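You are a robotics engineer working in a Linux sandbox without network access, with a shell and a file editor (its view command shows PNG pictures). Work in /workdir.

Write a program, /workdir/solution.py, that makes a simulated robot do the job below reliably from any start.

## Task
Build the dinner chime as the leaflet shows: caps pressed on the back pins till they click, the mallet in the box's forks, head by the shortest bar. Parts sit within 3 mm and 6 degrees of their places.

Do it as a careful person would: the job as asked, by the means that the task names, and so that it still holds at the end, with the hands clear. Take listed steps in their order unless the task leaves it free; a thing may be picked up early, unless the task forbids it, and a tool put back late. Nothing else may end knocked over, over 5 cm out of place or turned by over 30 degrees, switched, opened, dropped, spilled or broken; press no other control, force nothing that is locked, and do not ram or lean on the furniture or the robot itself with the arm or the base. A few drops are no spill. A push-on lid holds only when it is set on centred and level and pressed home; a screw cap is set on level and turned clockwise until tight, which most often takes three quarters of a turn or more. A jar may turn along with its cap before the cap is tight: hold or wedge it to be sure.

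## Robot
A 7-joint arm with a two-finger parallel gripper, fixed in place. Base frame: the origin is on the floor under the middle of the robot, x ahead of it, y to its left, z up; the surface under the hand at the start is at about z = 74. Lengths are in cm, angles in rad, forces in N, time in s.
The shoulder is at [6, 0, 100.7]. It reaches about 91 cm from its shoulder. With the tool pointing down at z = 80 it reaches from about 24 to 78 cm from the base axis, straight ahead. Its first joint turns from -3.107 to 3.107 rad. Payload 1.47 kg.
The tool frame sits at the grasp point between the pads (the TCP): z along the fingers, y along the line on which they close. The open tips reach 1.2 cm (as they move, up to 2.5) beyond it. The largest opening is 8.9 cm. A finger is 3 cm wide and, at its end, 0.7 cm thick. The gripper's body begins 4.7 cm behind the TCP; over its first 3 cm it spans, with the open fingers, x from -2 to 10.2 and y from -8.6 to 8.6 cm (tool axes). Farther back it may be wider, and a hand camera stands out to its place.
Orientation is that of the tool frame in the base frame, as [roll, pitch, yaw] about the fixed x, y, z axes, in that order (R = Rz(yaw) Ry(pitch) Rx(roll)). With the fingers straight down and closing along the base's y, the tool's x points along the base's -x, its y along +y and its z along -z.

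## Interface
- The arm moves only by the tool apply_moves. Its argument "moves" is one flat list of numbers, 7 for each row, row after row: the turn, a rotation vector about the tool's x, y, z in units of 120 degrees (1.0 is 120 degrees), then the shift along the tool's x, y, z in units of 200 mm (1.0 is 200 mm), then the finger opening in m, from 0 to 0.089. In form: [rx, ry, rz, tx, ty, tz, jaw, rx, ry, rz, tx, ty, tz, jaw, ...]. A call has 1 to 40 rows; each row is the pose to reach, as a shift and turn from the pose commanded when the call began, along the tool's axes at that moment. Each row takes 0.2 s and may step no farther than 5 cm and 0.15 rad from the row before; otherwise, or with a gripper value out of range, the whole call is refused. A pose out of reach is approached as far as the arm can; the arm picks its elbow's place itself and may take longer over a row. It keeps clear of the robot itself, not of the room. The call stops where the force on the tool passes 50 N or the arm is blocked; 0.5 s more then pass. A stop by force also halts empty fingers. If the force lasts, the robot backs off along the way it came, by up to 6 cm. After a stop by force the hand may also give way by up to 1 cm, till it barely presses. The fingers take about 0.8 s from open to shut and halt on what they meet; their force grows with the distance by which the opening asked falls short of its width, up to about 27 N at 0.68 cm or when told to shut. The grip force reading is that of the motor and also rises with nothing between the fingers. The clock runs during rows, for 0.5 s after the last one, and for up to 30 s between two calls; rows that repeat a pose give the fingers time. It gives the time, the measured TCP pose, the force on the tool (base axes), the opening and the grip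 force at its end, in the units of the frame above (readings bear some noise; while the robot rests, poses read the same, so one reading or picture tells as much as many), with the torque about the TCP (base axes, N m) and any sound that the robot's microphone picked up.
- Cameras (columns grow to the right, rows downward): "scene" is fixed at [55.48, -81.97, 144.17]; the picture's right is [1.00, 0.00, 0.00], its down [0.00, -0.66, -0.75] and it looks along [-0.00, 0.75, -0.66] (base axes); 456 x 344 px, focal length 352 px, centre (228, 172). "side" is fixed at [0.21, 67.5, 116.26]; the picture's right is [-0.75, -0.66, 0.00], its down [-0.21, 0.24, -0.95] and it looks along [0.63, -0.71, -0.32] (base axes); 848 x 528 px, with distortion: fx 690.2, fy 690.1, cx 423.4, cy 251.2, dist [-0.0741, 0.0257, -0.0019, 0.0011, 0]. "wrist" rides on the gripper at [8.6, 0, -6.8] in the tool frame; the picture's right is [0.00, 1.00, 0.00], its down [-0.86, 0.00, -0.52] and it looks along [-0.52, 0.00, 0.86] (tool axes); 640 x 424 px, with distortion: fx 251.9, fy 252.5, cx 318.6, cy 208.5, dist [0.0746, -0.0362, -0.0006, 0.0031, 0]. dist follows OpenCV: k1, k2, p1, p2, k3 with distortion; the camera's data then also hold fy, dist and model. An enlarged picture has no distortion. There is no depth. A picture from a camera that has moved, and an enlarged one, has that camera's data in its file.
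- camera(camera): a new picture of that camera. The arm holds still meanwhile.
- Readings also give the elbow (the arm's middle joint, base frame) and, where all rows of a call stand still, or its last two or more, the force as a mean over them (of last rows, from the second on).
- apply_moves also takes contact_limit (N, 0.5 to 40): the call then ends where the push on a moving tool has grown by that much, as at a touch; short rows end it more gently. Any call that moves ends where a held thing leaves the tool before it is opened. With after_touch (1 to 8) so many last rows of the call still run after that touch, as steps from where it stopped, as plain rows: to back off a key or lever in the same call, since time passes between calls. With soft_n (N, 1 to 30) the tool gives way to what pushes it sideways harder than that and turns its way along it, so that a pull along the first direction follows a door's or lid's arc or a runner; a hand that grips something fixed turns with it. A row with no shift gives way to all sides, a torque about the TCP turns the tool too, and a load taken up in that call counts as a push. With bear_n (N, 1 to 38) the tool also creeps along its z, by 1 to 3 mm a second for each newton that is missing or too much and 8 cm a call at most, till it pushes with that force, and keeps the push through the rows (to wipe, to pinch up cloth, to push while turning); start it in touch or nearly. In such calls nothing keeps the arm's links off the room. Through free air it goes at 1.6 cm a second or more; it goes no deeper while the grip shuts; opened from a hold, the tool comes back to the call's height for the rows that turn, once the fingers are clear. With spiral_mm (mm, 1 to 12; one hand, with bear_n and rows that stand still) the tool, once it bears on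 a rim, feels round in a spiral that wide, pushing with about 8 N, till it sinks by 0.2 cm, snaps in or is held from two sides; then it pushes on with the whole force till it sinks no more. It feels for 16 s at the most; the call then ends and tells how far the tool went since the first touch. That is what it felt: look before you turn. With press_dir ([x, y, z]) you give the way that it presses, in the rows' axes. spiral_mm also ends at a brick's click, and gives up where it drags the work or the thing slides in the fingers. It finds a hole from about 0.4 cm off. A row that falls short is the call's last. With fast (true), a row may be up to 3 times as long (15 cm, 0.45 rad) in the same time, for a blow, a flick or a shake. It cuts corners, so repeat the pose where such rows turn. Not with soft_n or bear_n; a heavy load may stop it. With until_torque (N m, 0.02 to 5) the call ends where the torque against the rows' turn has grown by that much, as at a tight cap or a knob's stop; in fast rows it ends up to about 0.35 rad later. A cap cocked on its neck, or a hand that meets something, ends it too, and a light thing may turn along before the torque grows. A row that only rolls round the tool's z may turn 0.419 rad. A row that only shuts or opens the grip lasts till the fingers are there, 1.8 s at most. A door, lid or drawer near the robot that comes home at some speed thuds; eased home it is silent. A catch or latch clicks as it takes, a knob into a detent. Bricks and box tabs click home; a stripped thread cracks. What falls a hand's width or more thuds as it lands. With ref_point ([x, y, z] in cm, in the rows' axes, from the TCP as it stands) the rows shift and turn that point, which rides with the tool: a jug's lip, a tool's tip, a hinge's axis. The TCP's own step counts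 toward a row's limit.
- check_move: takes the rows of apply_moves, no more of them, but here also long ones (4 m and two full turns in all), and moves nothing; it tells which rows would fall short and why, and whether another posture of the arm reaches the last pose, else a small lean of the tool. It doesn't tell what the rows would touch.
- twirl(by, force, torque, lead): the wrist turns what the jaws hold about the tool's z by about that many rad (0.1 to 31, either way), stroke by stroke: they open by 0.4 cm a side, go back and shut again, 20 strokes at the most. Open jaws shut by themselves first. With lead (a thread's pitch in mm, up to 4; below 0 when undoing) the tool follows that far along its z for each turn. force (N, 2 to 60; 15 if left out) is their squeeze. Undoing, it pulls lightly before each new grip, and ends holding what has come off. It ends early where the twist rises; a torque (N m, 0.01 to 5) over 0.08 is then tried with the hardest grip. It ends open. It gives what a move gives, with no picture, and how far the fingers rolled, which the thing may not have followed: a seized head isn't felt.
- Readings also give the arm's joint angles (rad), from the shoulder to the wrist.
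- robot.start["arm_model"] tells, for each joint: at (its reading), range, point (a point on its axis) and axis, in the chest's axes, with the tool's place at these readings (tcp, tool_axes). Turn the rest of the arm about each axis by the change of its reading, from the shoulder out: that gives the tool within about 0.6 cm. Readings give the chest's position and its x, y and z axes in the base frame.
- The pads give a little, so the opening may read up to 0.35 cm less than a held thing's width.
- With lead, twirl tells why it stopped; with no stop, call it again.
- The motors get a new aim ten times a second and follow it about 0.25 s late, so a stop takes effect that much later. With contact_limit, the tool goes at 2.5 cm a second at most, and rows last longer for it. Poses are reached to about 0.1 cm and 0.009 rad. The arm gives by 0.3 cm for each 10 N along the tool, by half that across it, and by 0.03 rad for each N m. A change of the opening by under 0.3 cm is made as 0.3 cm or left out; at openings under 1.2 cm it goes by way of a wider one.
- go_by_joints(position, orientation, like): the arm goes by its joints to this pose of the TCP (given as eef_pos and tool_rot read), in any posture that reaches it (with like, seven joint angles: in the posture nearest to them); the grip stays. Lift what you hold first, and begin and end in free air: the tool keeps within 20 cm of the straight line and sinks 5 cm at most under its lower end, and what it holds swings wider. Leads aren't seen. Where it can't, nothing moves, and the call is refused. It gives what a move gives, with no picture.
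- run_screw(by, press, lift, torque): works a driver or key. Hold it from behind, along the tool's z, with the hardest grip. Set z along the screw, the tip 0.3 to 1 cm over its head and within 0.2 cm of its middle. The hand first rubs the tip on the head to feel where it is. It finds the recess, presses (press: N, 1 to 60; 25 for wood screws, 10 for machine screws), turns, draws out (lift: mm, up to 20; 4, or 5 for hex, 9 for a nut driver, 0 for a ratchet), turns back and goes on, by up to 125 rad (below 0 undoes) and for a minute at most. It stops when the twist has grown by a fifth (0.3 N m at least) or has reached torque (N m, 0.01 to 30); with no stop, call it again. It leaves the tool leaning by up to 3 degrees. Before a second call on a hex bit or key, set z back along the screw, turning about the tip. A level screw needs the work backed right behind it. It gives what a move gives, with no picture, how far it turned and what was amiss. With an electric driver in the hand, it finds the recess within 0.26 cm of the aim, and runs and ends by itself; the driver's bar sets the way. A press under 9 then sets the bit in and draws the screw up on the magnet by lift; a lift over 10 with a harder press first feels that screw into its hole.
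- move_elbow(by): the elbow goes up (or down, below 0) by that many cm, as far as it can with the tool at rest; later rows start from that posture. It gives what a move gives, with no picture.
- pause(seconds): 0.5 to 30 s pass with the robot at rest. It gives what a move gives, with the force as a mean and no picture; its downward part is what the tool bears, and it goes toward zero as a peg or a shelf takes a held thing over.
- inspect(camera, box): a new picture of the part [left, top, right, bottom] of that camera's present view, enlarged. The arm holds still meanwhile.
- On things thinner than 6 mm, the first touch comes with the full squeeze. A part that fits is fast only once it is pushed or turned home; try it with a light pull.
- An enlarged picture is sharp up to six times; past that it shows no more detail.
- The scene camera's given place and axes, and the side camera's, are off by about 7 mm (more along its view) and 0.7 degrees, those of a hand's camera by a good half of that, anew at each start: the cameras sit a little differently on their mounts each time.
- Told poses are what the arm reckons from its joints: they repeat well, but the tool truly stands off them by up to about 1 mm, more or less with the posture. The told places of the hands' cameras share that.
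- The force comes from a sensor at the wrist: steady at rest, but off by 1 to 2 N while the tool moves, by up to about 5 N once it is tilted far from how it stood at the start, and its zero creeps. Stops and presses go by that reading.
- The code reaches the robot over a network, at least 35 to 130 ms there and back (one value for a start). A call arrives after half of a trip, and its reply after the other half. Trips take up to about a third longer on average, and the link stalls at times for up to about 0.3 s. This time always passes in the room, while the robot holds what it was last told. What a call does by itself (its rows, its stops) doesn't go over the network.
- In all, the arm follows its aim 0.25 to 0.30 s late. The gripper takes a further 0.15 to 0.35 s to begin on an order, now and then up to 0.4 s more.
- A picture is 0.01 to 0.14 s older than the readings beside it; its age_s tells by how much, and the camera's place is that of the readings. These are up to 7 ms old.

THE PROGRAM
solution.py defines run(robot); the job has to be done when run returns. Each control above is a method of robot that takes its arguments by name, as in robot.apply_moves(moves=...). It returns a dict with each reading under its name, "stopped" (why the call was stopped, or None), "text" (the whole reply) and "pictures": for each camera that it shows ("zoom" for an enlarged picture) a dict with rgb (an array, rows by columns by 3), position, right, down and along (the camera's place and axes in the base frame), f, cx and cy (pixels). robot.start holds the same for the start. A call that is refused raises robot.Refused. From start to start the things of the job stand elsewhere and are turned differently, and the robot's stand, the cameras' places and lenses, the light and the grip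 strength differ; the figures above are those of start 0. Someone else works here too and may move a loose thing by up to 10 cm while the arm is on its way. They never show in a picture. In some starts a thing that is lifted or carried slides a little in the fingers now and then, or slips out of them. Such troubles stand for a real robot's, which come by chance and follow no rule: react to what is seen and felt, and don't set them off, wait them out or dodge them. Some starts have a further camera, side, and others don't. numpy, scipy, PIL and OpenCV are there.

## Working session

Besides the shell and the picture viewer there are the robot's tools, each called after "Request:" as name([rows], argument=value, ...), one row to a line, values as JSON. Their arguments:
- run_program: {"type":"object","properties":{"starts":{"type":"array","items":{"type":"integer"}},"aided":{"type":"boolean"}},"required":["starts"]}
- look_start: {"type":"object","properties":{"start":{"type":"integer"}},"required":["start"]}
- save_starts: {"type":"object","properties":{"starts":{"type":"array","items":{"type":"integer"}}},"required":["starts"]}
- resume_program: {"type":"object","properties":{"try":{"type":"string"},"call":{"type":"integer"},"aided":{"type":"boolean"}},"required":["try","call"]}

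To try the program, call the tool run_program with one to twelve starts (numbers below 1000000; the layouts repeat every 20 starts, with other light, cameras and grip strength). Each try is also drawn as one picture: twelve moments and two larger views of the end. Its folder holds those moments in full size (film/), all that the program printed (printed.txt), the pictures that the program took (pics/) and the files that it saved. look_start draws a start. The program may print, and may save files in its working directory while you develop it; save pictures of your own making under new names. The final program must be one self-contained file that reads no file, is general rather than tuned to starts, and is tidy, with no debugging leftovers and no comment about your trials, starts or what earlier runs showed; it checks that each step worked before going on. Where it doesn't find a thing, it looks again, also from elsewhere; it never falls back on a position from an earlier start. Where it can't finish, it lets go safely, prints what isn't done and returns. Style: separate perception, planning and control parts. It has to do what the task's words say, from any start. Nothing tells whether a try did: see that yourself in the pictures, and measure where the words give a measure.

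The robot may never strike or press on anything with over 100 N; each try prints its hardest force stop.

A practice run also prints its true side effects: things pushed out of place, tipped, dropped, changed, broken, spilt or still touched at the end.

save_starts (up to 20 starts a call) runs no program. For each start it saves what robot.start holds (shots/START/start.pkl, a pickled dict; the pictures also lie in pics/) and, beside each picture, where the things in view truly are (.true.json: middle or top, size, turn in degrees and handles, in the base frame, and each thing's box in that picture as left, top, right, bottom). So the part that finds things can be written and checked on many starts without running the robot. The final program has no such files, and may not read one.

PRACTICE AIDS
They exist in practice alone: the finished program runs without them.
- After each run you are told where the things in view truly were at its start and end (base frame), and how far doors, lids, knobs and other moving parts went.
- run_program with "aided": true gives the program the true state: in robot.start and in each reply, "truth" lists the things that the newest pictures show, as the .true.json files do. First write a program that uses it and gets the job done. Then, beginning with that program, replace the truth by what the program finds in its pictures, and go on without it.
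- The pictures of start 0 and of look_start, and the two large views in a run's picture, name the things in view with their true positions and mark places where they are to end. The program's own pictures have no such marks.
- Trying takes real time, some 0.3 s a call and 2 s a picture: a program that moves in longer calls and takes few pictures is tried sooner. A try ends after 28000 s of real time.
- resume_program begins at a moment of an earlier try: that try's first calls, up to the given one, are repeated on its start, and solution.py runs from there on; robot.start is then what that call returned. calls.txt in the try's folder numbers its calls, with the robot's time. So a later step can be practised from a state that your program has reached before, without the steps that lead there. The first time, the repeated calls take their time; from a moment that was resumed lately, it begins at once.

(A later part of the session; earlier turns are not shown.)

```bash
cd /workdir && cat src/30_scene.py src/50_arm.py
```

```text
# ---------------------------------------------------------------------------------------------------------------------
# Perception: what is known of the table
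# ---------------------------------------------------------------------------------------------------------------------

@dataclass(eq=False)
class Part:
    shape: Shape
    pose: np.ndarray
    quality: float = 0.0
    seen_in: View = None
    strayed: bool = False   # it does not lie as the kit is laid out


@dataclass
class Scene:
    """The box, the parts still lying about, the places that others were taken from, and the steps done."""
    wanted: list
    table_z: float = TABLE_Z
    box: np.ndarray = None
    loose: list = field(default_factory=list)
    taken: list = field(default_factory=list)
    done: list = field(default_factory=list)
    stands: dict = field(default_factory=dict)
    shunned: list = field(default_factory=list)     # hand poses that did not work out

    @property
    def top_z(self):
        return self.table_z + BOX_HEIGHT

    @property
    def open_steps(self):
        return [step for step in self.wanted if step not in self.done]

    def level(self, box):
        return flat_pose(*box[:2, 3], self.top_z, yaw_of(box))

    def lying(self, shape):
        return [part for part in self.loose if part.shape is shape]

    def needed(self, shape):
        return sum(step.shape is shape for step in self.open_steps)

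    def is_free(self, step):
        """Whether a seated part could be taken off again."""
        if step.shape is STRIP:
            return not any(other.shape in BARS for other in self.done)
        if step.shape in BARS:
            return not any(other.shape is CAP and abs(other.seat[0, 3] - step.seat[0, 3]) < 1.0 for other in self.done)
        return step.shape is MALLET

    def near_box(self, point):
        return np.linalg.norm(point - self.box[:3, 3]) < 20.0

    def placed(self, but=None):
        """The shape and pose of each part whose place is known."""
        return [(step.shape, self.box @ step.seat) for step in self.done if step is not but] \
            + [(part.shape, part.pose) for part in self.loose if part is not but]

    def poses_of(self, kind):
        return [pose for shape, pose in self.placed() if shape.kind == kind]

    def screens_of(self, kind):
        return [hull for shape, pose in self.placed() if shape.kind == kind for hull in envelope(shape, pose, 0.15)]

    def take_up(self, part):
        self.loose.remove(part)
        if not part.strayed:
            self.taken.append(part)

    # The box

    def fork_screens(self, box):
        return [apply(box, cuboid((1.3, 2.6, 2.8), (x, MALLET_SEAT[1], 1.4))) for x in FORK_XS]

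    def fit_box(self, guess, view, screens, reaches):
        """Its height is left a little free, since the arm's own reckoning varies that much with its posture."""
        fit = fit_shape(assembly(self.done), self.level(guess), [view], (0.5, 0.5, 0.1, 0.001, 0.001, 0.03), reaches,
                        self.fork_screens(guess) + list(screens))
        return fit if fit.support > 0.72 and max(fit.spread[:2]) < 0.1 and abs(fit.pose[2, 3] - self.top_z) < 0.35 else None

    def follow_box(self, view, screens=()):
        """Sharpen the box's pose from a view, or find where it has gone; tells whether the view shows it well."""
        fit = self.fit_box(self.box, view, screens, (0.6, 0.3, 0.15, 0.08))
        if fit is None:
            found = find_box(view, self.top_z, yaw_of(self.box))
            fit = found and self.fit_box(found.pose, view, screens, (1.0, 0.6, 0.3, 0.15, 0.08))
        if fit is not None:
            self.box = flat_pose(*fit.pose[:3, 3], yaw_of(fit.pose))
        return fit is not None

    def misfit(self, step, pose):
        """How far a part is from its seat, as a shift in the box's frame and an angle."""
        local = inverse(self.box) @ pose
        axis = 2 if step.shape is CAP else 0
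        alike = local[:3, axis] @ step.seat[:3, axis]
        if step.shape.holes:
            alike = min(abs(alike), abs(local[2, 2]))
        return local[:3, 3] - step.seat[:3, 3], math.acos(np.clip(alike, -1, 1))

    def sight_seated(self, step, view):
        """The pose in which the view shows a part on its seat, if it does."""
        layers = ("strip", "bar", "cap")
        above = layers[layers.index(step.shape.kind) + 1:] if step.shape.kind in layers else ()
        screens = self.fork_screens(self.box) + [hull for kind in above for hull in self.screens_of(kind)]
        fit = fit_resting(step.shape, self.box @ step.seat, view, (0.5, 0.3, 0.15, 0.1), screens)
        shift, angle = self.misfit(step, fit.pose)
        near = np.linalg.norm(shift) < (0.9 if step.shape is MALLET else 0.35) and angle < rad(4)
        return fit.pose if near and fit.support > 0.6 and fit.seen > 0.15 else None

    # The loose parts

    def update(self, view):
        """Take over what a view shows of the loose parts: where they lie now, and which are gone."""
        for kind in dict.fromkeys(step.shape.kind for step in self.open_steps):
            for shape, fit in find_parts(view, kind, self.table_z + LAID_OUT_AT[kind]):
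                if self.needed(shape) and self._may_lie_at(shape, fit.pose, view):
                    self._note(Part(shape, fit.pose, fit.support * min(fit.seen, 0.8), view))
        box = [apply(self.box, cuboid((28.0, 26.0, 8.0), (0, 0, -0.5)))]
        for part in [part for part in self.loose if part.seen_in is not view]:
            share = view.share(part.shape.pieces[0].shade, spine_of(part.shape, part.pose, 0.8), box)
            if share is not None and share < 0.15 and np.linalg.norm(part.pose[:3, 3] - view.eye) < 45:
                self.loose.remove(part)
        self._note_stands()

    def follow(self, part, view):
        """Sharpen a part's pose from a near view; tells whether it is still there and lies as it was thought to."""
        if part.seen_in is not view:
            fit = fit_resting(replace(part.shape, play=0.04), part.pose, view) if part.shape is not CAP \
                else fit_resting(CAP, part.pose, view, (0.8, 0.4, 0.2, 0.1, 0.05))
            if fit.support > (0.6 if part.strayed else 0.75) and fit.seen > 0.3 and max(fit.spread[:2]) < 0.1:
                part.pose, part.seen_in = fit.pose, view
        return part.seen_in is view

    def unexplained(self, view, shape):
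        """The places on the table of patches that have this part's shade and belong to no known part."""
        known = self.screens_of(shape.kind)
        area = shape.size[0] * shape.size[1]
        return [blob.centre for blob in find_blobs(view, SHADE_OF[shape.kind], self.table_z + 1.0)
                if 0.3 * area < blob.area < 4.0 * area and view.sees(blob.centre[None], known)[0]]

    def _may_lie_at(self, shape, pose, view):
        """Parts on the box, the strays and the drawings on the leaflet are not parts as they are laid out."""
        x, y, _ = np.abs(apply(inverse(self.box), pose[:3, 3]))
        hulls = [apply(self.box, cuboid((BOX_SIZE[0] - 3, BOX_SIZE[1] - 3, 3.0), (0, 0, 1.5)))]
        hulls += [hull for part in self.loose if part.strayed and part.shape.kind == shape.kind
                  for hull in envelope(part.shape, part.pose)]
        if x < BOX_SIZE[0] / 2 and y < BOX_SIZE[1] / 2 or any(behind_hull(view.eye, hull, pose[None, :3, 3])[0] for hull in hulls):
            return False
        return shape is not CAP or (view.share("table", apply(pose, ring(2.2))) or 0) > 0.25

    def _note(self, new):
        """A sighting sharpens the known part at that place; one elsewhere has to be clear or wanted to count."""
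        known = sorted(self.lying(new.shape), key=lambda part: gap_xy(part.pose, new.pose))
        if known and gap_xy(known[0].pose, new.pose) < 1.5:
            old = known[0]
            if new.quality > min(old.quality - 0.1, 0.7) and not old.strayed:
                turn = wrap(yaw_of(new.pose) - yaw_of(old.pose))
                turn = 0.0 if new.shape is CAP else turn if new.shape is MALLET else wrap(2 * turn) / 2
                old.pose = flat_pose(*new.pose[:3, 3], yaw_of(old.pose) + turn)
                old.quality, old.seen_in = new.quality, new.seen_in
        elif len(known) < self.needed(new.shape):
            self.loose.append(new)
        elif new.quality > 0.72:
            if known[0].seen_in is not new.seen_in and gap_xy(known[0].pose, new.pose) < 12 and new.shape is not CAP \
                    and (len(known) == 1 or distance_to([(known[0].pose, new.shape.size)], new.pose[None, :3, 3])[0] < 1.0):
                self.loose.remove(known[0])
            self.loose.append(new)

    def _note_stands(self):
        """The rack lies under the bars and the holder under the mallet, as long as those have not been taken."""
        bars = [part.pose for part in self.loose if part.shape.kind == "bar" and not part.strayed]
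        if len(bars) == len(BARS):
            centre = np.mean([pose[:2, 3] for pose in bars], axis=0)
            rack = flat_pose(*centre, self.table_z, yaw_of(bars[0]) + math.pi / 2)
            self.stands["rack"] = [(rack @ flat_pose(0, y, RACK_HEIGHT / 2), (23.0, 1.2, RACK_HEIGHT)) for y in (-4.0, 4.0)] \
                + [(rack @ flat_pose(x, 0, 0.3), (1.2, 9.2, 0.6)) for x in (-10.6, 10.6)]
        for mallet in self.lying(MALLET):
            if not mallet.strayed:
                holder = flat_pose(*mallet.pose[:2, 3], self.table_z, yaw_of(mallet.pose))
                self.stands["holder"] = [(holder @ flat_pose(-0.3, 0, 0.25), (14.5, 3.6, 0.5))] \
                    + [(holder @ flat_pose(x, 0, 1.6), (1.0, 2.3, 3.2)) for x in (-6.52, 5.98)]

    def obstacles(self, but=None):
        """Everything that the hand has to keep off, as (pose, size) of cuboids. It cannot get under a part either."""
        things = [(self.box @ flat_pose(0, 0, -BOX_HEIGHT / 2), BOX_SIZE[:2] + (BOX_HEIGHT,))]
        things += [(self.box @ flat_pose(x, MALLET_SEAT[1], 1.35), (1.0, 2.3, 2.7)) for x in FORK_XS]
        things += [(self.box @ flat_pose(*pin_xy(column, back), PIN_HEIGHT / 2), (0.5, 0.5, PIN_HEIGHT))
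                   for column in range(4) for back in (False, True)]
        things += [thing for stand in self.stands.values() for thing in stand]
        for shape, pose in self.placed(but):
            under = pose[2, 3] - self.table_z if tilt_of(pose) < rad(2) else 0.0
            things.append((shifted(pose, -UP * under / 2), np.add(shape.size, UP * under)))
            if shape is MALLET:
                things.append((pose @ flat_pose(HEAD_X, 0, 0), (2 * HEAD_RADIUS,) * 3))
        return things

    def depth_on_table(self, points):
        """How far the points lie within the area spanned by all that stands or has stood on the table."""
        things = self.obstacles() + [(part.pose, part.shape.size) for part in self.taken]
        area = cv2.convexHull(np.vstack([apply(pose, cuboid(size))[:, :2] for pose, size in things]).astype(np.float32))
        return np.array([cv2.pointPolygonTest(area, (float(x), float(y)), True) for x, y, _ in points])


def top_of(thing):
    return apply(thing[0], cuboid(thing[1]))[:, 2].max()


def distance_to(things, points):
    nearest = np.full(len(points), 99.0)
    for pose, size in things:
        out = np.abs((points - pose[:3, 3]) @ pose[:3, :3]) - np.array(size) / 2
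        nearest = np.minimum(nearest, np.linalg.norm(np.maximum(out, 0), axis=1) + np.minimum(out.max(axis=1), 0))
    return nearest

# ---------------------------------------------------------------------------------------------------------------------
# Control
# ---------------------------------------------------------------------------------------------------------------------

class Setback(Exception):
    """A try at a step went wrong in a way that a fresh look and another try may mend."""


class Dropped(Setback):
    """The held part has left the fingers."""

    def __init__(self, shape):
        super().__init__(f"a {shape.kind} slipped out of the fingers")
        self.shape = shape


class OutOfReach(Setback):
    """The arm cannot get to a pose."""


class Unfinished(Exception):
    """The job cannot be finished."""


class Arm:
    """Moves in the base frame, on top of the robot's rows."""

    def __init__(self, robot):
        self.robot = robot
        self.jaw = robot.start["opening"]
        self.holding, self.held_width = None, 0.0
        self.clicks = 0
        self._note(robot.start)

    def _note(self, reply):
        self.reply = reply
        self.pose = pose_of(Rotation.from_euler("xyz", reply["tool_rot"]).as_matrix(), reply["eef_pos"])
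        self.opening = reply["opening"]

    @property
    def z(self):
        return self.pose[2, 3]

    @property
    def turn(self):
        """The wrist's turn, unwrapped to the side that the last joint is really on."""
        turn = wrist_turn(self.pose)
        return turn + 2 * math.pi * round((-self.reply["joint angles"][6] - turn) / (2 * math.pi))

    @property
    def wrist_over(self):
        """Whether the wrist has passed its straight position, beyond which the planned paths do not hold."""
        joints = self.reply["joint angles"]
        return joints[5] < -0.1 or abs(joints[4]) > 2.2

    def _call(self, control, **arguments):
        try:
            self._note(control(**arguments))
        except self.robot.Refused as refusal:
            raise OutOfReach(f"a move was refused: {refusal}") from refusal
        heard = self.reply["text"].lower().partition("heard:")[2].partition("\n")[0]
        self.clicks += "snap" in heard or "click" in heard
        if self.holding is not None and self.opening < 0.62 * self.held_width:
            shape, self.holding = self.holding, None
            raise Dropped(shape)
        return self.reply["stopped"]

    def _send(self, poses, **options):
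        """Run one row for each pose. Returns why the call was stopped, if it was."""
        moves = []
        for pose in poses:
            step = inverse(self.pose) @ pose
            moves += [*turn_between(np.eye(4), step) / rad(120), *step[:3, 3] / 20.0, min(self.jaw, 8.9) / 100]
        return self._call(self.robot.apply_moves, moves=np.array(moves).tolist(), **options)

    def straighten(self, z):
        """Rise to a height and go by the joints into the arm's usual posture, with the elbow up and the wrist bent down."""
        azimuth = azimuth_of(self.pose[:3, 3])
        self.travel(hand_pose(polar(azimuth, 50.0, z), yaw_of(self.pose), rad(10)))
        for height in (z, z + 10.0) if self.z > z - 6.0 else ():
            with suppress(OutOfReach):
                self._call(self.robot.go_by_joints, position=polar(azimuth, 50.0, height).tolist(),
                           orientation=[math.pi, rad(-15), azimuth], like=[azimuth, 0.0, 0.0, 2.1, 0.0, 0.8, 0.0])
                return

    def travel(self, goal, opening=None):
        """Through free air to the goal, where the arm comes to rest; tells whether it got there."""
        if opening is not None:
            self.jaw = opening
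        step_cm, step_rad = (4.5, 0.135) if self.holding is None else (3.0, 0.11)
        for _ in range(8):
            rows = plan_path(self.pose, self.turn, goal, step_cm, step_rad)
            last = len(rows) <= 20
            stopped = self._send(rows + [goal] * 2 if last else rows[:18])
            if stopped and "force" in stopped:
                raise Setback("the hand met something on its way")
            if last and np.linalg.norm(self.pose[:3, 3] - goal[:3, 3]) < 0.5 and np.linalg.norm(turn_between(self.pose, goal)) < 0.03:
                return True
            if last and not stopped:
                break
        return False

    def slide(self, goal, speed, limit=None, rest=0):
        """Straight to the goal at a speed in cm/s. With a force limit, tells whether a touch ended the move."""
        step = inverse(self.pose) @ goal
        six = np.concatenate([step[:3, 3], turn_between(np.eye(4), step)])
        count = max(math.ceil(np.linalg.norm(six[:3]) / (0.2 * speed)), math.ceil(np.linalg.norm(six[3:]) / 0.08), 1)
        count = min(count, 40 - rest)
        rows = [self.pose @ twist(six * k / count) for k in range(1, count + 1)] + [goal] * rest
        stopped = self._send(rows, **({} if limit is None else {"contact_limit": limit}))
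        return bool(stopped) and "force" in stopped

    def lower(self, depth, speed, limit):
        return self.slide(shifted(self.pose, -UP * depth), speed, limit)

    def bear_down(self, force, rows=3, way=np.zeros(3), **options):
        """Push down with a steady force, and follow as far as what is pushed gives way; meanwhile go a level way, if given."""
        self._send([shifted(self.pose, share * way) for share in np.linspace(0.0, 1.0, rows)], bear_n=force,
                   press_dir=(self.pose[:3, :3].T @ -UP).tolist(), **options)

    def rise_to(self, z, speed=12.0, rest=0):
        if z > self.z + 0.1:
            self.slide(within_reach(shifted(self.pose, UP * (z - self.z)), max(LONGEST_STRETCH + 0.3, stretch(self.pose))), speed, rest=rest)

    def set_jaw(self, opening):
        self.jaw, self.holding = opening, None
        self._send([self.pose])

    def close_on(self, shape, width):
        """Shut the fingers on a part; tells whether something of its width is between them."""
        self.set_jaw(0.0)
        if -0.4 < self.opening - width < (0.8 if shape is CAP else 0.4):
            self.holding, self.held_width = shape, min(self.opening, width)
        return self.holding is not None


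class Eye:
    """The hand camera. Its told pose is finer than the tool's reading, so each picture also sharpens the arm's pose."""

    def __init__(self, robot, arm):
        self.robot, self.arm = robot, arm
        self.mount = Mount()
        self._on_tool = []

    def look(self):
        return self._view(self.robot.camera(camera="wrist")["pictures"]["wrist"])

    def zoom(self, view, point, times):
        """An enlarged picture round a point; `view` is a plain one from the same place."""
        height, width = view.rgb.shape[:2]
        half = np.array([width, height]) / (2 * times)
        centre = np.clip(view.project(point[None])[0][0], half, np.array([width, height]) - half)
        box = [int(round(value)) for value in (*(centre - half), *(centre + half))]
        return self._view(self.robot.inspect(camera="wrist", box=box)["pictures"]["zoom"], view.table_colour)

    def _view(self, picture, table_colour=None):
        told = told_pose(picture)
        if len(self._on_tool) < 8:
            self._on_tool.append(inverse(self.arm.pose) @ told)
        on_tool = np.array(self._on_tool)
        mean = pose_of(Rotation.from_matrix(on_tool[:, :3, :3]).mean().as_matrix(), on_tool[:, :3, 3].mean(axis=0))
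        self.arm.pose = told @ inverse(mean)
        return View(picture, self.arm.pose, self.arm.opening, self.mount, table_colour)
```

```bash
cd /workdir && cat src/20_view.py; cat build.sh; cat tools/dev.py
```

```text
# ---------------------------------------------------------------------------------------------------------------------
# Perception: pictures
# ---------------------------------------------------------------------------------------------------------------------

def ramp(value, low, high):
    return np.clip((value - low) / (high - low), 0.0, 1.0)


def hull_seen_from(eye, points):
    """The corners of a convex body's outline as seen from a point, in clockwise order on the picture."""
    rays = points - eye
    rays /= np.linalg.norm(rays, axis=1, keepdims=True)
    along = rays.mean(axis=0)
    along /= np.linalg.norm(along)
    right = np.cross(along, np.eye(3)[np.argmin(np.abs(along))])
    right /= np.linalg.norm(right)
    flat = np.column_stack([rays @ right, rays @ np.cross(along, right)]) / np.maximum(rays @ along, 0.02)[:, None]
    return cv2.convexHull((flat * 1000).astype(np.float32), clockwise=False, returnPoints=False)[:, 0]


def behind_hull(eye, hull, points):
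    """Which of the points lie within the outline of a convex body, as seen from the eye."""
    corners = hull[hull_seen_from(eye, hull)] - eye
    normals = np.cross(corners, np.roll(corners, -1, axis=0))
    return np.all((points - eye) @ normals.T > 0, axis=1)


def told_pose(picture):
    axes = np.column_stack([picture["right"], picture["down"], picture["along"]])
    return pose_of(Rotation.from_matrix(axes).as_matrix(), picture["position"])


class Mount:
    """How the hand camera truly sits, as a correction to its told pose."""

    def __init__(self):
        self.error = np.eye(4)


class View:
    """One picture of the hand camera, with its geometry and its colours relative to the table's."""

    def __init__(self, picture, tool, opening, mount, table_colour=None):
        self.rgb = np.asarray(picture["rgb"], np.float32)
        self.told = told_pose(picture)
        self.tool, self.mount = tool, mount
        self.focal = picture["f"]
        self.matrix = np.array([[picture["f"], 0, picture["cx"] - 0.5],
                                [0, picture.get("fy", picture["f"]), picture["cy"] - 0.5], [0, 0, 1]])
        self.dist = np.array(picture.get("dist", np.zeros(5)), float)
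        self.screens = [apply(tool, hull) for hull in finger_hulls(opening)]
        self.smooth = cv2.GaussianBlur(np.sqrt(self.rgb + 8), (0, 0), 0.7)
        self._shades = {}
        self._measure_colours(table_colour)

    def _measure_colours(self, table_colour):
        image = cv2.GaussianBlur(self.rgb, (0, 0), 0.8) + 6
        redness, yellowness = np.log(image[..., 0] / image[..., 1]), np.log(image[..., 1] / image[..., 2])
        light = image.mean(axis=2)
        if table_colour is None:
            creamy = (np.abs(redness - 0.06) < 0.16) & (np.abs(yellowness - 0.19) < 0.17) & (light > 90)
            table = creamy & (image.max(axis=2) < 257)
            table_colour = (0.06, 0.19, 220.0)
            if table.sum() > 3000:
                table_colour = (np.median(redness[table]), np.median(yellowness[table]), np.median(light[creamy]))
        self.table_colour = table_colour
        self.redness, self.yellowness, self.light = redness - table_colour[0], yellowness - table_colour[1], light / table_colour[2]

    def shade(self, name):
        """How much each pixel looks like the named material, from 0 to 1."""
        if name not in self._shades:
            r, y, light = self.redness, self.yellowness, self.light
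            lit = ramp(light, 0.08, 0.16)
            rules = {
                "green": lambda: ramp(-r, 0.2, 0.45) * ramp(y, -0.1, 0.05),
                "maroon": lambda: ramp(r - np.maximum(y, 0), 0.35, 0.65) * ramp(r, 0.45, 0.65),
                "red": lambda: self.shade("maroon") * lit,
                "gold": lambda: ramp(y - np.maximum(r, 0), 0.25, 0.45) * ramp(r, -0.2, -0.05) * lit,
                "brass": lambda: np.maximum(self.shade("gold"), ramp(self.rgb[..., :2].min(axis=2), 225, 250) * ramp(light, 1.0, 1.1)),
                "wood": lambda: ramp(r, 0.1, 0.24) * ramp(-r, -0.75, -0.6) * ramp(-y, -0.6, -0.45) * ramp(-light, -0.8, -0.6) * lit,
                "tan": lambda: ramp(r, 0.05, 0.15) * ramp(y, 0.08, 0.2) * ramp(-y, -0.7, -0.55) * ramp(light, 0.3, 0.45) * ramp(r - y, 0.2, 0.05),
                "dark": lambda: ramp(-light, -0.5, -0.35) * ramp(-np.abs(r), -0.25, -0.12) * ramp(-y, -0.2, -0.05),
                "hole": lambda: ramp(-light, -0.28, -0.16),
                "table": lambda: ramp(-np.abs(r), -0.2, -0.12) * ramp(-np.abs(y), -0.3, -0.2) * ramp(light, 0.35, 0.5),
            }
            self._shades[name] = rules[name]().astype(np.float32)
        return self._shades[name]

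    @property
    def pose(self):
        return self.told @ self.mount.error

    @property
    def eye(self):
        return self.pose[:3, 3]

    def project(self, points, pose=None):
        """Pixels and depths of base-frame points."""
        local = apply(inverse(self.pose if pose is None else pose), points)
        depth = local[:, 2]
        x, y = np.clip(local[:, :2] / np.maximum(depth, 1e-3)[:, None], -1.5, 1.5).T
        k1, k2, p1, p2, k3 = self.dist[:5]
        r2 = x * x + y * y
        gain = 1 + r2 * (k1 + r2 * (k2 + r2 * k3))
        bent = np.column_stack([x * gain + 2 * p1 * x * y + p2 * (r2 + 2 * x * x),
                                y * gain + p1 * (r2 + 2 * y * y) + 2 * p2 * x * y])
        bent[r2 > 2.3] = 9.0
        return bent * np.diag(self.matrix)[:2] + self.matrix[:2, 2], depth

    def on_plane(self, pixels, z):
        """Where the rays through these pixels meet a level plane."""
        flat = cv2.undistortPoints(np.asarray(pixels, np.float64).reshape(-1, 1, 2), self.matrix, self.dist)[:, 0]
        rays = np.column_stack([flat, np.ones(len(flat))]) @ self.pose[:3, :3].T
        return self.eye + rays * ((z - self.eye[2]) / np.minimum(rays[:, 2], -0.05))[:, None]

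    def sees(self, points, screens=(), border=4, past_fingers=False):
        """Which base-frame points are in the picture and hidden neither by the fingers nor by the given bodies."""
        pixels, depth = self.project(points)
        height, width = self.rgb.shape[:2]
        seen = (depth > 2) & np.all((pixels >= border) & (pixels <= [width - 1 - border, height - 1 - border]), axis=1)
        for hull in list(screens) + ([] if past_fingers else self.screens):
            seen &= ~behind_hull(self.eye, hull, points)
        return seen

    def sample(self, image, pixels):
        pixels = np.asarray(pixels, np.float32)
        grid = pixels if pixels.ndim == 3 else pixels[None]
        values = cv2.remap(image, grid[..., 0], grid[..., 1], cv2.INTER_LINEAR, borderMode=cv2.BORDER_REPLICATE)
        return values if pixels.ndim == 3 else values[0]

    def share(self, name, points, screens=()):
        """The mean likeness to a material at those of the points that can be seen, or None if too few can."""
        seen = self.sees(points, screens)
        if seen.sum() < 0.3 * len(points):
            return None
        return float(self.sample(self.shade(name), self.project(points[seen])[0]).mean())

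    def plan_map(self, image, z, origin, cell, count):
        """The image laid out on a level plane (rows along y, columns along x), and where it is known."""
        ys, xs = np.mgrid[0:count, 0:count] * cell
        points = np.column_stack([xs.ravel() + origin[0], ys.ravel() + origin[1], np.full(xs.size, z)])
        known = self.sees(points).reshape(count, count)
        return self.sample(image, self.project(points)[0].reshape(count, count, 2)) * known, known


# ---------------------------------------------------------------------------------------------------------------------
# Perception: fitting shapes to their outlines
# ---------------------------------------------------------------------------------------------------------------------

ON_TABLE = (2.0, 2.0, 0.02, 0.002, 0.002, 0.3)
MOUNT_SPREAD = np.array([0.3, 0.3, 0.6, 0.008, 0.008, 0.008])


@dataclass
class Fit:
    """A pose, with how well the pictures bear it out."""
    pose: np.ndarray
    support: float          # share of the visible outline that was found where the pose puts it
    seen: float             # share of the outline that was visible
    spread: np.ndarray      # how uncertain the pose's six numbers remain
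    error: float = 0.0      # of the outline, in pixels


def outline_points(piece, eye):
    """Points along a piece's outline as seen from the eye, and the outline's direction there (both in its own frame)."""
    corners = piece.points[hull_seen_from(eye, piece.points)]
    steps = np.roll(corners, -1, axis=0) - corners
    lengths = np.linalg.norm(steps, axis=1)
    ends = np.cumsum(lengths)
    marks = np.arange(piece.spacing / 2, ends[-1], piece.spacing)
    edge = np.searchsorted(ends, marks)
    points = corners[edge] + steps[edge] * (1 - (ends[edge] - marks) / lengths[edge])[:, None]
    keep = points[:, 2] > piece.points[:, 2].max() - 1e-6 if piece.top_only else np.ones(len(points), bool)
    return points[keep], (steps[edge] / lengths[edge, None])[keep]


def find_edges(view, shade, pixels, normals, reach):
    """Along each normal, the offset in pixels of the best step from the shade to anything else, and its strength."""
    half = math.ceil(reach.max()) + 4
    offsets = np.arange(-2 * half, 2 * half + 1) / 2
    grid = pixels[:, None] + normals[:, None] * offsets[None, :, None]
    colour, likeness = view.sample(view.smooth, grid), view.sample(view.shade(shade), grid)
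    step = np.linalg.norm(colour[:, 6:-2] - colour[:, 2:-6], axis=2)
    inside, outside, offsets = likeness[:, :-8], likeness[:, 8:], offsets[4:-4]
    peak = np.zeros(step.shape, bool)
    peak[:, 1:-1] = (step[:, 1:-1] >= step[:, :-2]) & (step[:, 1:-1] > step[:, 2:])
    strength = np.minimum(step, 3.0) / 3.0 * (0.2 + 0.8 * inside) * (1 - 0.8 * outside) * peak
    strength *= np.abs(offsets) <= reach[:, None]
    best = np.clip(np.argmax(strength * np.exp(-0.5 * (offsets / reach[:, None]) ** 2), axis=1), 1, len(offsets) - 2)
    rows = np.arange(len(best))
    before, at, after = step[rows, best - 1], step[rows, best], step[rows, best + 1]
    shift = np.clip(0.5 * (before - after) / np.minimum(before - 2 * at + after, -1e-6), -0.5, 0.5)
    return offsets[best] + shift / 2, strength[rows, best]


def match_outline(shape, pose, view, reach_cm, screens, past_fingers):
    """Outline points of the shape that the view shows, each with the edge found near it."""
    eye = apply(inverse(pose), view.eye)
    found, total = [], 0
    for piece in shape.pieces:
        points, tangents = outline_points(piece, eye)
        total += len(points)
        others = [apply(pose, other.points) for other in shape.pieces
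                  if other is not piece and other.shade != "hole" and other.layer >= piece.layer]
        seen = view.sees(apply(pose, points), list(screens) + others, 4, past_fingers) if len(points) else np.zeros(0, bool)
        if not seen.any():
            continue
        points, tangents = points[seen], tangents[seen]
        pixels, depth = view.project(apply(pose, points))
        along = view.project(apply(pose, points + 0.05 * tangents))[0] - pixels
        scale = np.linalg.norm(along, axis=1) + 1e-9
        normals = np.column_stack([along[:, 1], -along[:, 0]]) / scale[:, None] * (-1 if piece.hollow else 1)
        offset, strength = find_edges(view, piece.shade, pixels, normals, np.clip(reach_cm * view.focal / depth, 2.0, 40.0))
        worth = np.minimum(scale / 0.05 * piece.spacing / 3.0, 1.0)
        found.append((points, pixels + normals * offset[:, None], normals, strength, worth))
    return ([np.concatenate(column) for column in zip(*found)] if found else None), total


def fit_shape(shape, guess, views, freedom=ON_TABLE, reaches=(0.8, 0.4, 0.2, 0.1), screens=(), mount=None,
              past_fingers=False):
    """Move the shape till its outline meets the edges in the views.

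    `freedom` is how far it may plausibly be from the guess, in its own frame. With `mount`, the way in which the
    camera sits on the hand is fitted too. `past_fingers` is for a thing between the pads, which they cannot hide.
    """
    spread = np.array(freedom, float)
    params = np.zeros(6)
    if mount is not None:
        spread = np.concatenate([spread, MOUNT_SPREAD])
        params = np.concatenate([params, mount.error[:3, 3], turn_between(np.eye(4), mount.error)])
    for reach in reaches:
        matches = [(view,) + match_outline(shape, guess @ twist(params[:6]), view, reach, screens, past_fingers) for view in views]
        total = sum(match[2] for match in matches)
        matches = [(view, found) for view, found, _ in matches if found is not None]
        if not matches:
            return Fit(guess, 0.0, 0.0, spread[:6])

        def misses(values):
            pose = guess @ twist(values[:6])
            error = None if mount is None else twist(values[6:])
            return np.concatenate([
                ((view.project(apply(pose, found[0]), None if error is None else view.told @ error)[0] - found[1]) * found[2]).sum(axis=1)
                for view, found in matches])

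        strength, worth = (np.concatenate([found[k] for _, found in matches]) for k in (3, 4))
        pixels_per_cm = np.concatenate([view.focal / view.project(apply(guess, found[0]))[1] for view, found in matches])
        for narrowing in (1.0, 0.5, 0.3, 0.2):
            miss = misses(params)
            slopes = np.column_stack([(misses(params + 1e-4 * axis) - miss) / 1e-4 for axis in np.eye(len(params))])
            tolerance = np.maximum(reach * np.abs(pixels_per_cm) * narrowing, 0.7)
            weight = ramp(strength, 0.03, 0.3) * worth / (1 + (miss / tolerance) ** 2) ** 2
            normal = slopes.T @ (slopes * weight[:, None]) + np.diag(spread ** -2)
            params = params - np.linalg.solve(normal, slopes.T @ (weight * miss) + params / spread ** 2)
        if mount is not None:
            mount.error = twist(params[6:])
    miss = misses(params)
    agrees = (np.abs(miss) < np.maximum(1.3, shape.play * pixels_per_cm)) & (strength > 0.06)
    return Fit(guess @ twist(params[:6]), float(worth[agrees].sum() / worth.sum()), len(miss) / max(total, 1),
               np.sqrt(np.diag(np.linalg.inv(normal)))[:6], float(np.sqrt(np.mean(miss[agrees] ** 2))) if agrees.any() else 9.0)

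#!/bin/bash
# build.sh [final | "6,7,8" [seed]]   (steps at which the dev build lets the part fall once)
cd /workdir; cat src/[0-9]*.py > solution.py
[ "$1" = final ] || { cat tools/dev.py; echo "_DROP = [$1]; _SEED = ${2:-0}"; } >> solution.py
python -c "import solution" && wc -l solution.py
python -m pyflakes solution.py 2>/dev/null | head


# ===== development logger (not part of the final file) =====
import warnings as _w; _w.simplefilter('ignore', UserWarning)
import pickle as _pickle, traceback as _tb, json as _json
np.set_printoptions(precision=2, suppress=True, linewidth=200)
_LOG = []; _VIEWS = []; _STATE = {'n': 0, 't': 0.0, 'job': None, 'truth': None}
def _log(*a): _LOG.append('[%d %.0fs] ' % (_STATE['n'], _STATE['t']) + ' '.join(str(x) for x in a))
def _p(T): return '(%.2f %.2f %.2f|%.1f %.1f %.1f)' % (*T[:3, 3], *np.degrees(Rotation.from_matrix(T[:3, :3]).as_euler('xyz')))
def _d(a, b):
    t = inverse(a) @ b
    return '<%.2f %.2f %.2f|%.1f %.1f %.1f>' % (*t[:3, 3], *np.degrees(turn_between(np.eye(4), t)))
class _Robot:
    def __init__(s, r): s._r = r; s.start = r.start; s.Refused = r.Refused
    def __getattr__(s, name):
        f = getattr(s._r, name)
        def g(**k):
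            r = f(**k); _STATE['n'] += 1; _STATE['t'] = r.get('time_s', _STATE['t']); _STATE['truth'] = r.get('truth') or _STATE['truth']
            if name not in ('camera', 'inspect'):
                extra = [l for l in r['text'].split('\n') if l.split(':')[0] not in ('time_s', 'eef_pos', 'tool_rot', 'wrist_force', 'mean force', 'ft_torque', 'opening', 'grasp_force', 'joint angles', 'elbow', 'chest position', 'chest axes') and not l.startswith('joints allow')]
                _log('  ', name[:5], len(k.get('moves', [])) // 7, {a: b for a, b in k.items() if a != 'moves'} or '', r.get('eef_pos'), 'F', r.get('wrist_force'), 'o', r.get('opening'), 'g', r.get('grasp_force'), 'J', ' '.join('%.1f' % v for v in r['joint angles'][2:]), 'e%.0f' % r['elbow'][2], ' / '.join(e.replace('the force on the tool changed by as much as was asked', 'TOUCH').split('; the commanded')[0][:150] for e in extra))
            return r
        return g
def _wrap(owner, name, show):
    glob = owner is None
    f = globals()[name] if glob else getattr(owner, name)
    def g(*a, **k):
        r = f(*a, **k); show(r, *a, **k); return r
    if glob: globals()[name] = g
    else: setattr(owner, name, g)
def _pre(owner, name, show):
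    f = getattr(owner, name)
    def g(*a, **k):
        show(*a, **k); return f(*a, **k)
    setattr(owner, name, g)
def _view(r, eye, picture, *a):
    j = _STATE['job']; r.n = _STATE['n']; sc = j.scene
    _VIEWS.append(dict({k: v for k, v in picture.items() if k != 'rgb'}, n=r.n, tool=r.tool, opening=eye.arm.opening, mount=eye.mount.error.copy(), box=sc.box, table_z=sc.table_z,
                       grip=j.grip, holding=getattr(eye.arm.holding, 'size', None), done=[sc.wanted.index(s) for s in sc.done], truth=_STATE['truth'],
                       loose=[(p.shape.size, p.pose) for p in sc.loose]))
_wrap(Eye, '_view', _view)
_fs = fit_shape
def fit_shape(shape, guess, views, *a, **k):
    r = _fs(shape, guess, views, *a, **k)
    import sys
    who = sys._getframe(1).f_code.co_name
    if who == 'fit_resting': who = sys._getframe(2).f_code.co_name
    if who not in ('<listcomp>', '<genexpr>', 'find_box', 'find_parts', 'fit_in_hand', 'fit_anyhow', 'fit_from', 'aligned', 'fit_long_stray'):
        _log(who, shape.kind, _p(r.pose), _d(guess, r.pose), 'sup %.2f seen %.2f err %.2f' % (r.support, r.seen, r.error), 'sd', (r.spread * [10, 10, 10, 57, 57, 57]))
    return r
_wrap(None, 'fit_in_hand', lambda r, shape, grip, view, *a: _log('in_hand', shape.kind, _p(inverse(view.tool) @ r.pose), _d(view.tool @ grip, r.pose), 'sup %.2f seen %.2f err %.2f' % (r.support, r.seen, r.error), 'sd', (r.spread * [10, 10, 10, 57, 57, 57])))
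def _true_in_hand(r, shape, grip, view, *a):
    T = _STATE['truth']
    if T:
        t = min(T, key=lambda t: np.linalg.norm(np.array(t['centre']) - r.pose[:3, 3]))
        _log('   TRUE', t['name'], 'in tool', apply(inverse(view.tool), t['centre']), 'est-true', r.pose[:3, 3] - t['centre'], 'tilt', t['tilt'], 'est %.1f' % np.degrees(tilt_of(r.pose)))
_wrap(None, 'fit_in_hand', _true_in_hand)
_wrap(Scene, 'update', lambda r, sc, view, *a, **k: _log('update', view.n, ' '.join('%s%.0f(%.1f %.1f q%.2f)' % (p.shape.kind[0], p.shape.size[0], *p.pose[:2, 3], p.quality) for p in sc.loose if p.seen_in is view), 'n', len(sc.loose)))
_wrap(None, 'plan_grasp', lambda r, sc, part, *a, **k: _log('plan', part.shape.kind, _p(part.pose), r and ('c%.1f' % r.cost, np.degrees(hand_angles(r.tool)), 't%.0f s%.1f' % (np.degrees(wrist_turn(r.tool)), stretch(r.tool)), _p(r.grip))))
_pre(Job, 'place', lambda j, step: _log('=====', step.name, 'table_z %.2f' % j.scene.table_z))
for _n in ('seat', 'take', 'put_down', 'rake', 'drag', 'nudge', 'press_home', 'confirm', 'check', 'true_up_mallet'): _pre(Job, _n, lambda j, *a, _n=_n, **k: _log('--', _n))
_pre(Job, 'examine', lambda j, shape, spot: _log('-- examine', shape.kind, spot))
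_wrap(None, 'carve_lumps', lambda r, *a: _log('lumps', [(c.mean(axis=0), len(c)) for c in r[:4]]))
def _any(r, *a):
    if __import__('sys')._getframe(2).f_code.co_name != 'find_stray': return
    _log('anyhow', _p(r.pose), 'tilt %.0f sup %.2f seen %.2f err %.2f' % (np.degrees(tilt_of(r.pose)), r.support, r.seen, r.error))
    T = _STATE['truth']
    if T:
        t = min(T, key=lambda t: np.linalg.norm(np.array(t['centre']) - r.pose[:3, 3])); _log('   TRUE', t['name'], t['centre'], 'tilt', t['tilt'], 'yaw', t['yaw'])
_wrap(None, 'fit_stray_cap', _any); _wrap(None, 'fit_long_stray', _any)
_travel = Arm.travel; _DROPPED = set()
def _dropping_travel(arm, goal, opening=None):
    import sys
    job = _STATE['job']; key = len(job.scene.done)
    if arm.holding is not None and key in _DROP and key not in _DROPPED and sys._getframe(2).f_code.co_name == 'seat':
        _DROPPED.add(key); rng = np.random.default_rng(int(abs(arm.robot.start['eef_pos'][0]) * 100) + key + _SEED)
        rows = plan_path(arm.pose, arm.turn, goal, 3.0, 0.11); k = int(rng.integers(0, len(rows)))
        if k > 12: arm._send(rows[:k - 6]); rows = rows[k - 6:]; k = 6
        rows = (rows + [goal] * 4)[:k + 4]; moves = []
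        for i, pose in enumerate(rows):
            s = inverse(arm.pose) @ pose
            moves += [*turn_between(np.eye(4), s) / rad(120), *s[:3, 3] / 20.0, 0.0 if i < k else (arm.holding.size[1] + 0.6) / 100]
        _log('FORCED DROP', k); arm._note(arm.robot.apply_moves(moves=[float(v) for v in moves])); arm._send([arm.pose] * 6)
    return _travel(arm, goal, opening)
Arm.travel = _dropping_travel
_print = print
def print(*a): _log('PRINT', *a); _print('[%d]' % _STATE['n'], *a)
_init = Job.__init__
def _newinit(self, robot): _init(self, robot); _STATE['job'] = self
Job.__init__ = _newinit
_run = run
def run(robot):
    try: _run(_Robot(robot))
    except Exception: _log(_tb.format_exc()); _print(_tb.format_exc()[-600:])
    finally:
        open('log.txt', 'w').write('\n'.join(_LOG) + '\n'); _pickle.dump(_VIEWS, open('views.pkl', 'wb'))
        _print('t %.0f calls %d done %d' % (_STATE['t'], _STATE['n'], len(_STATE['job'].scene.done)))
```

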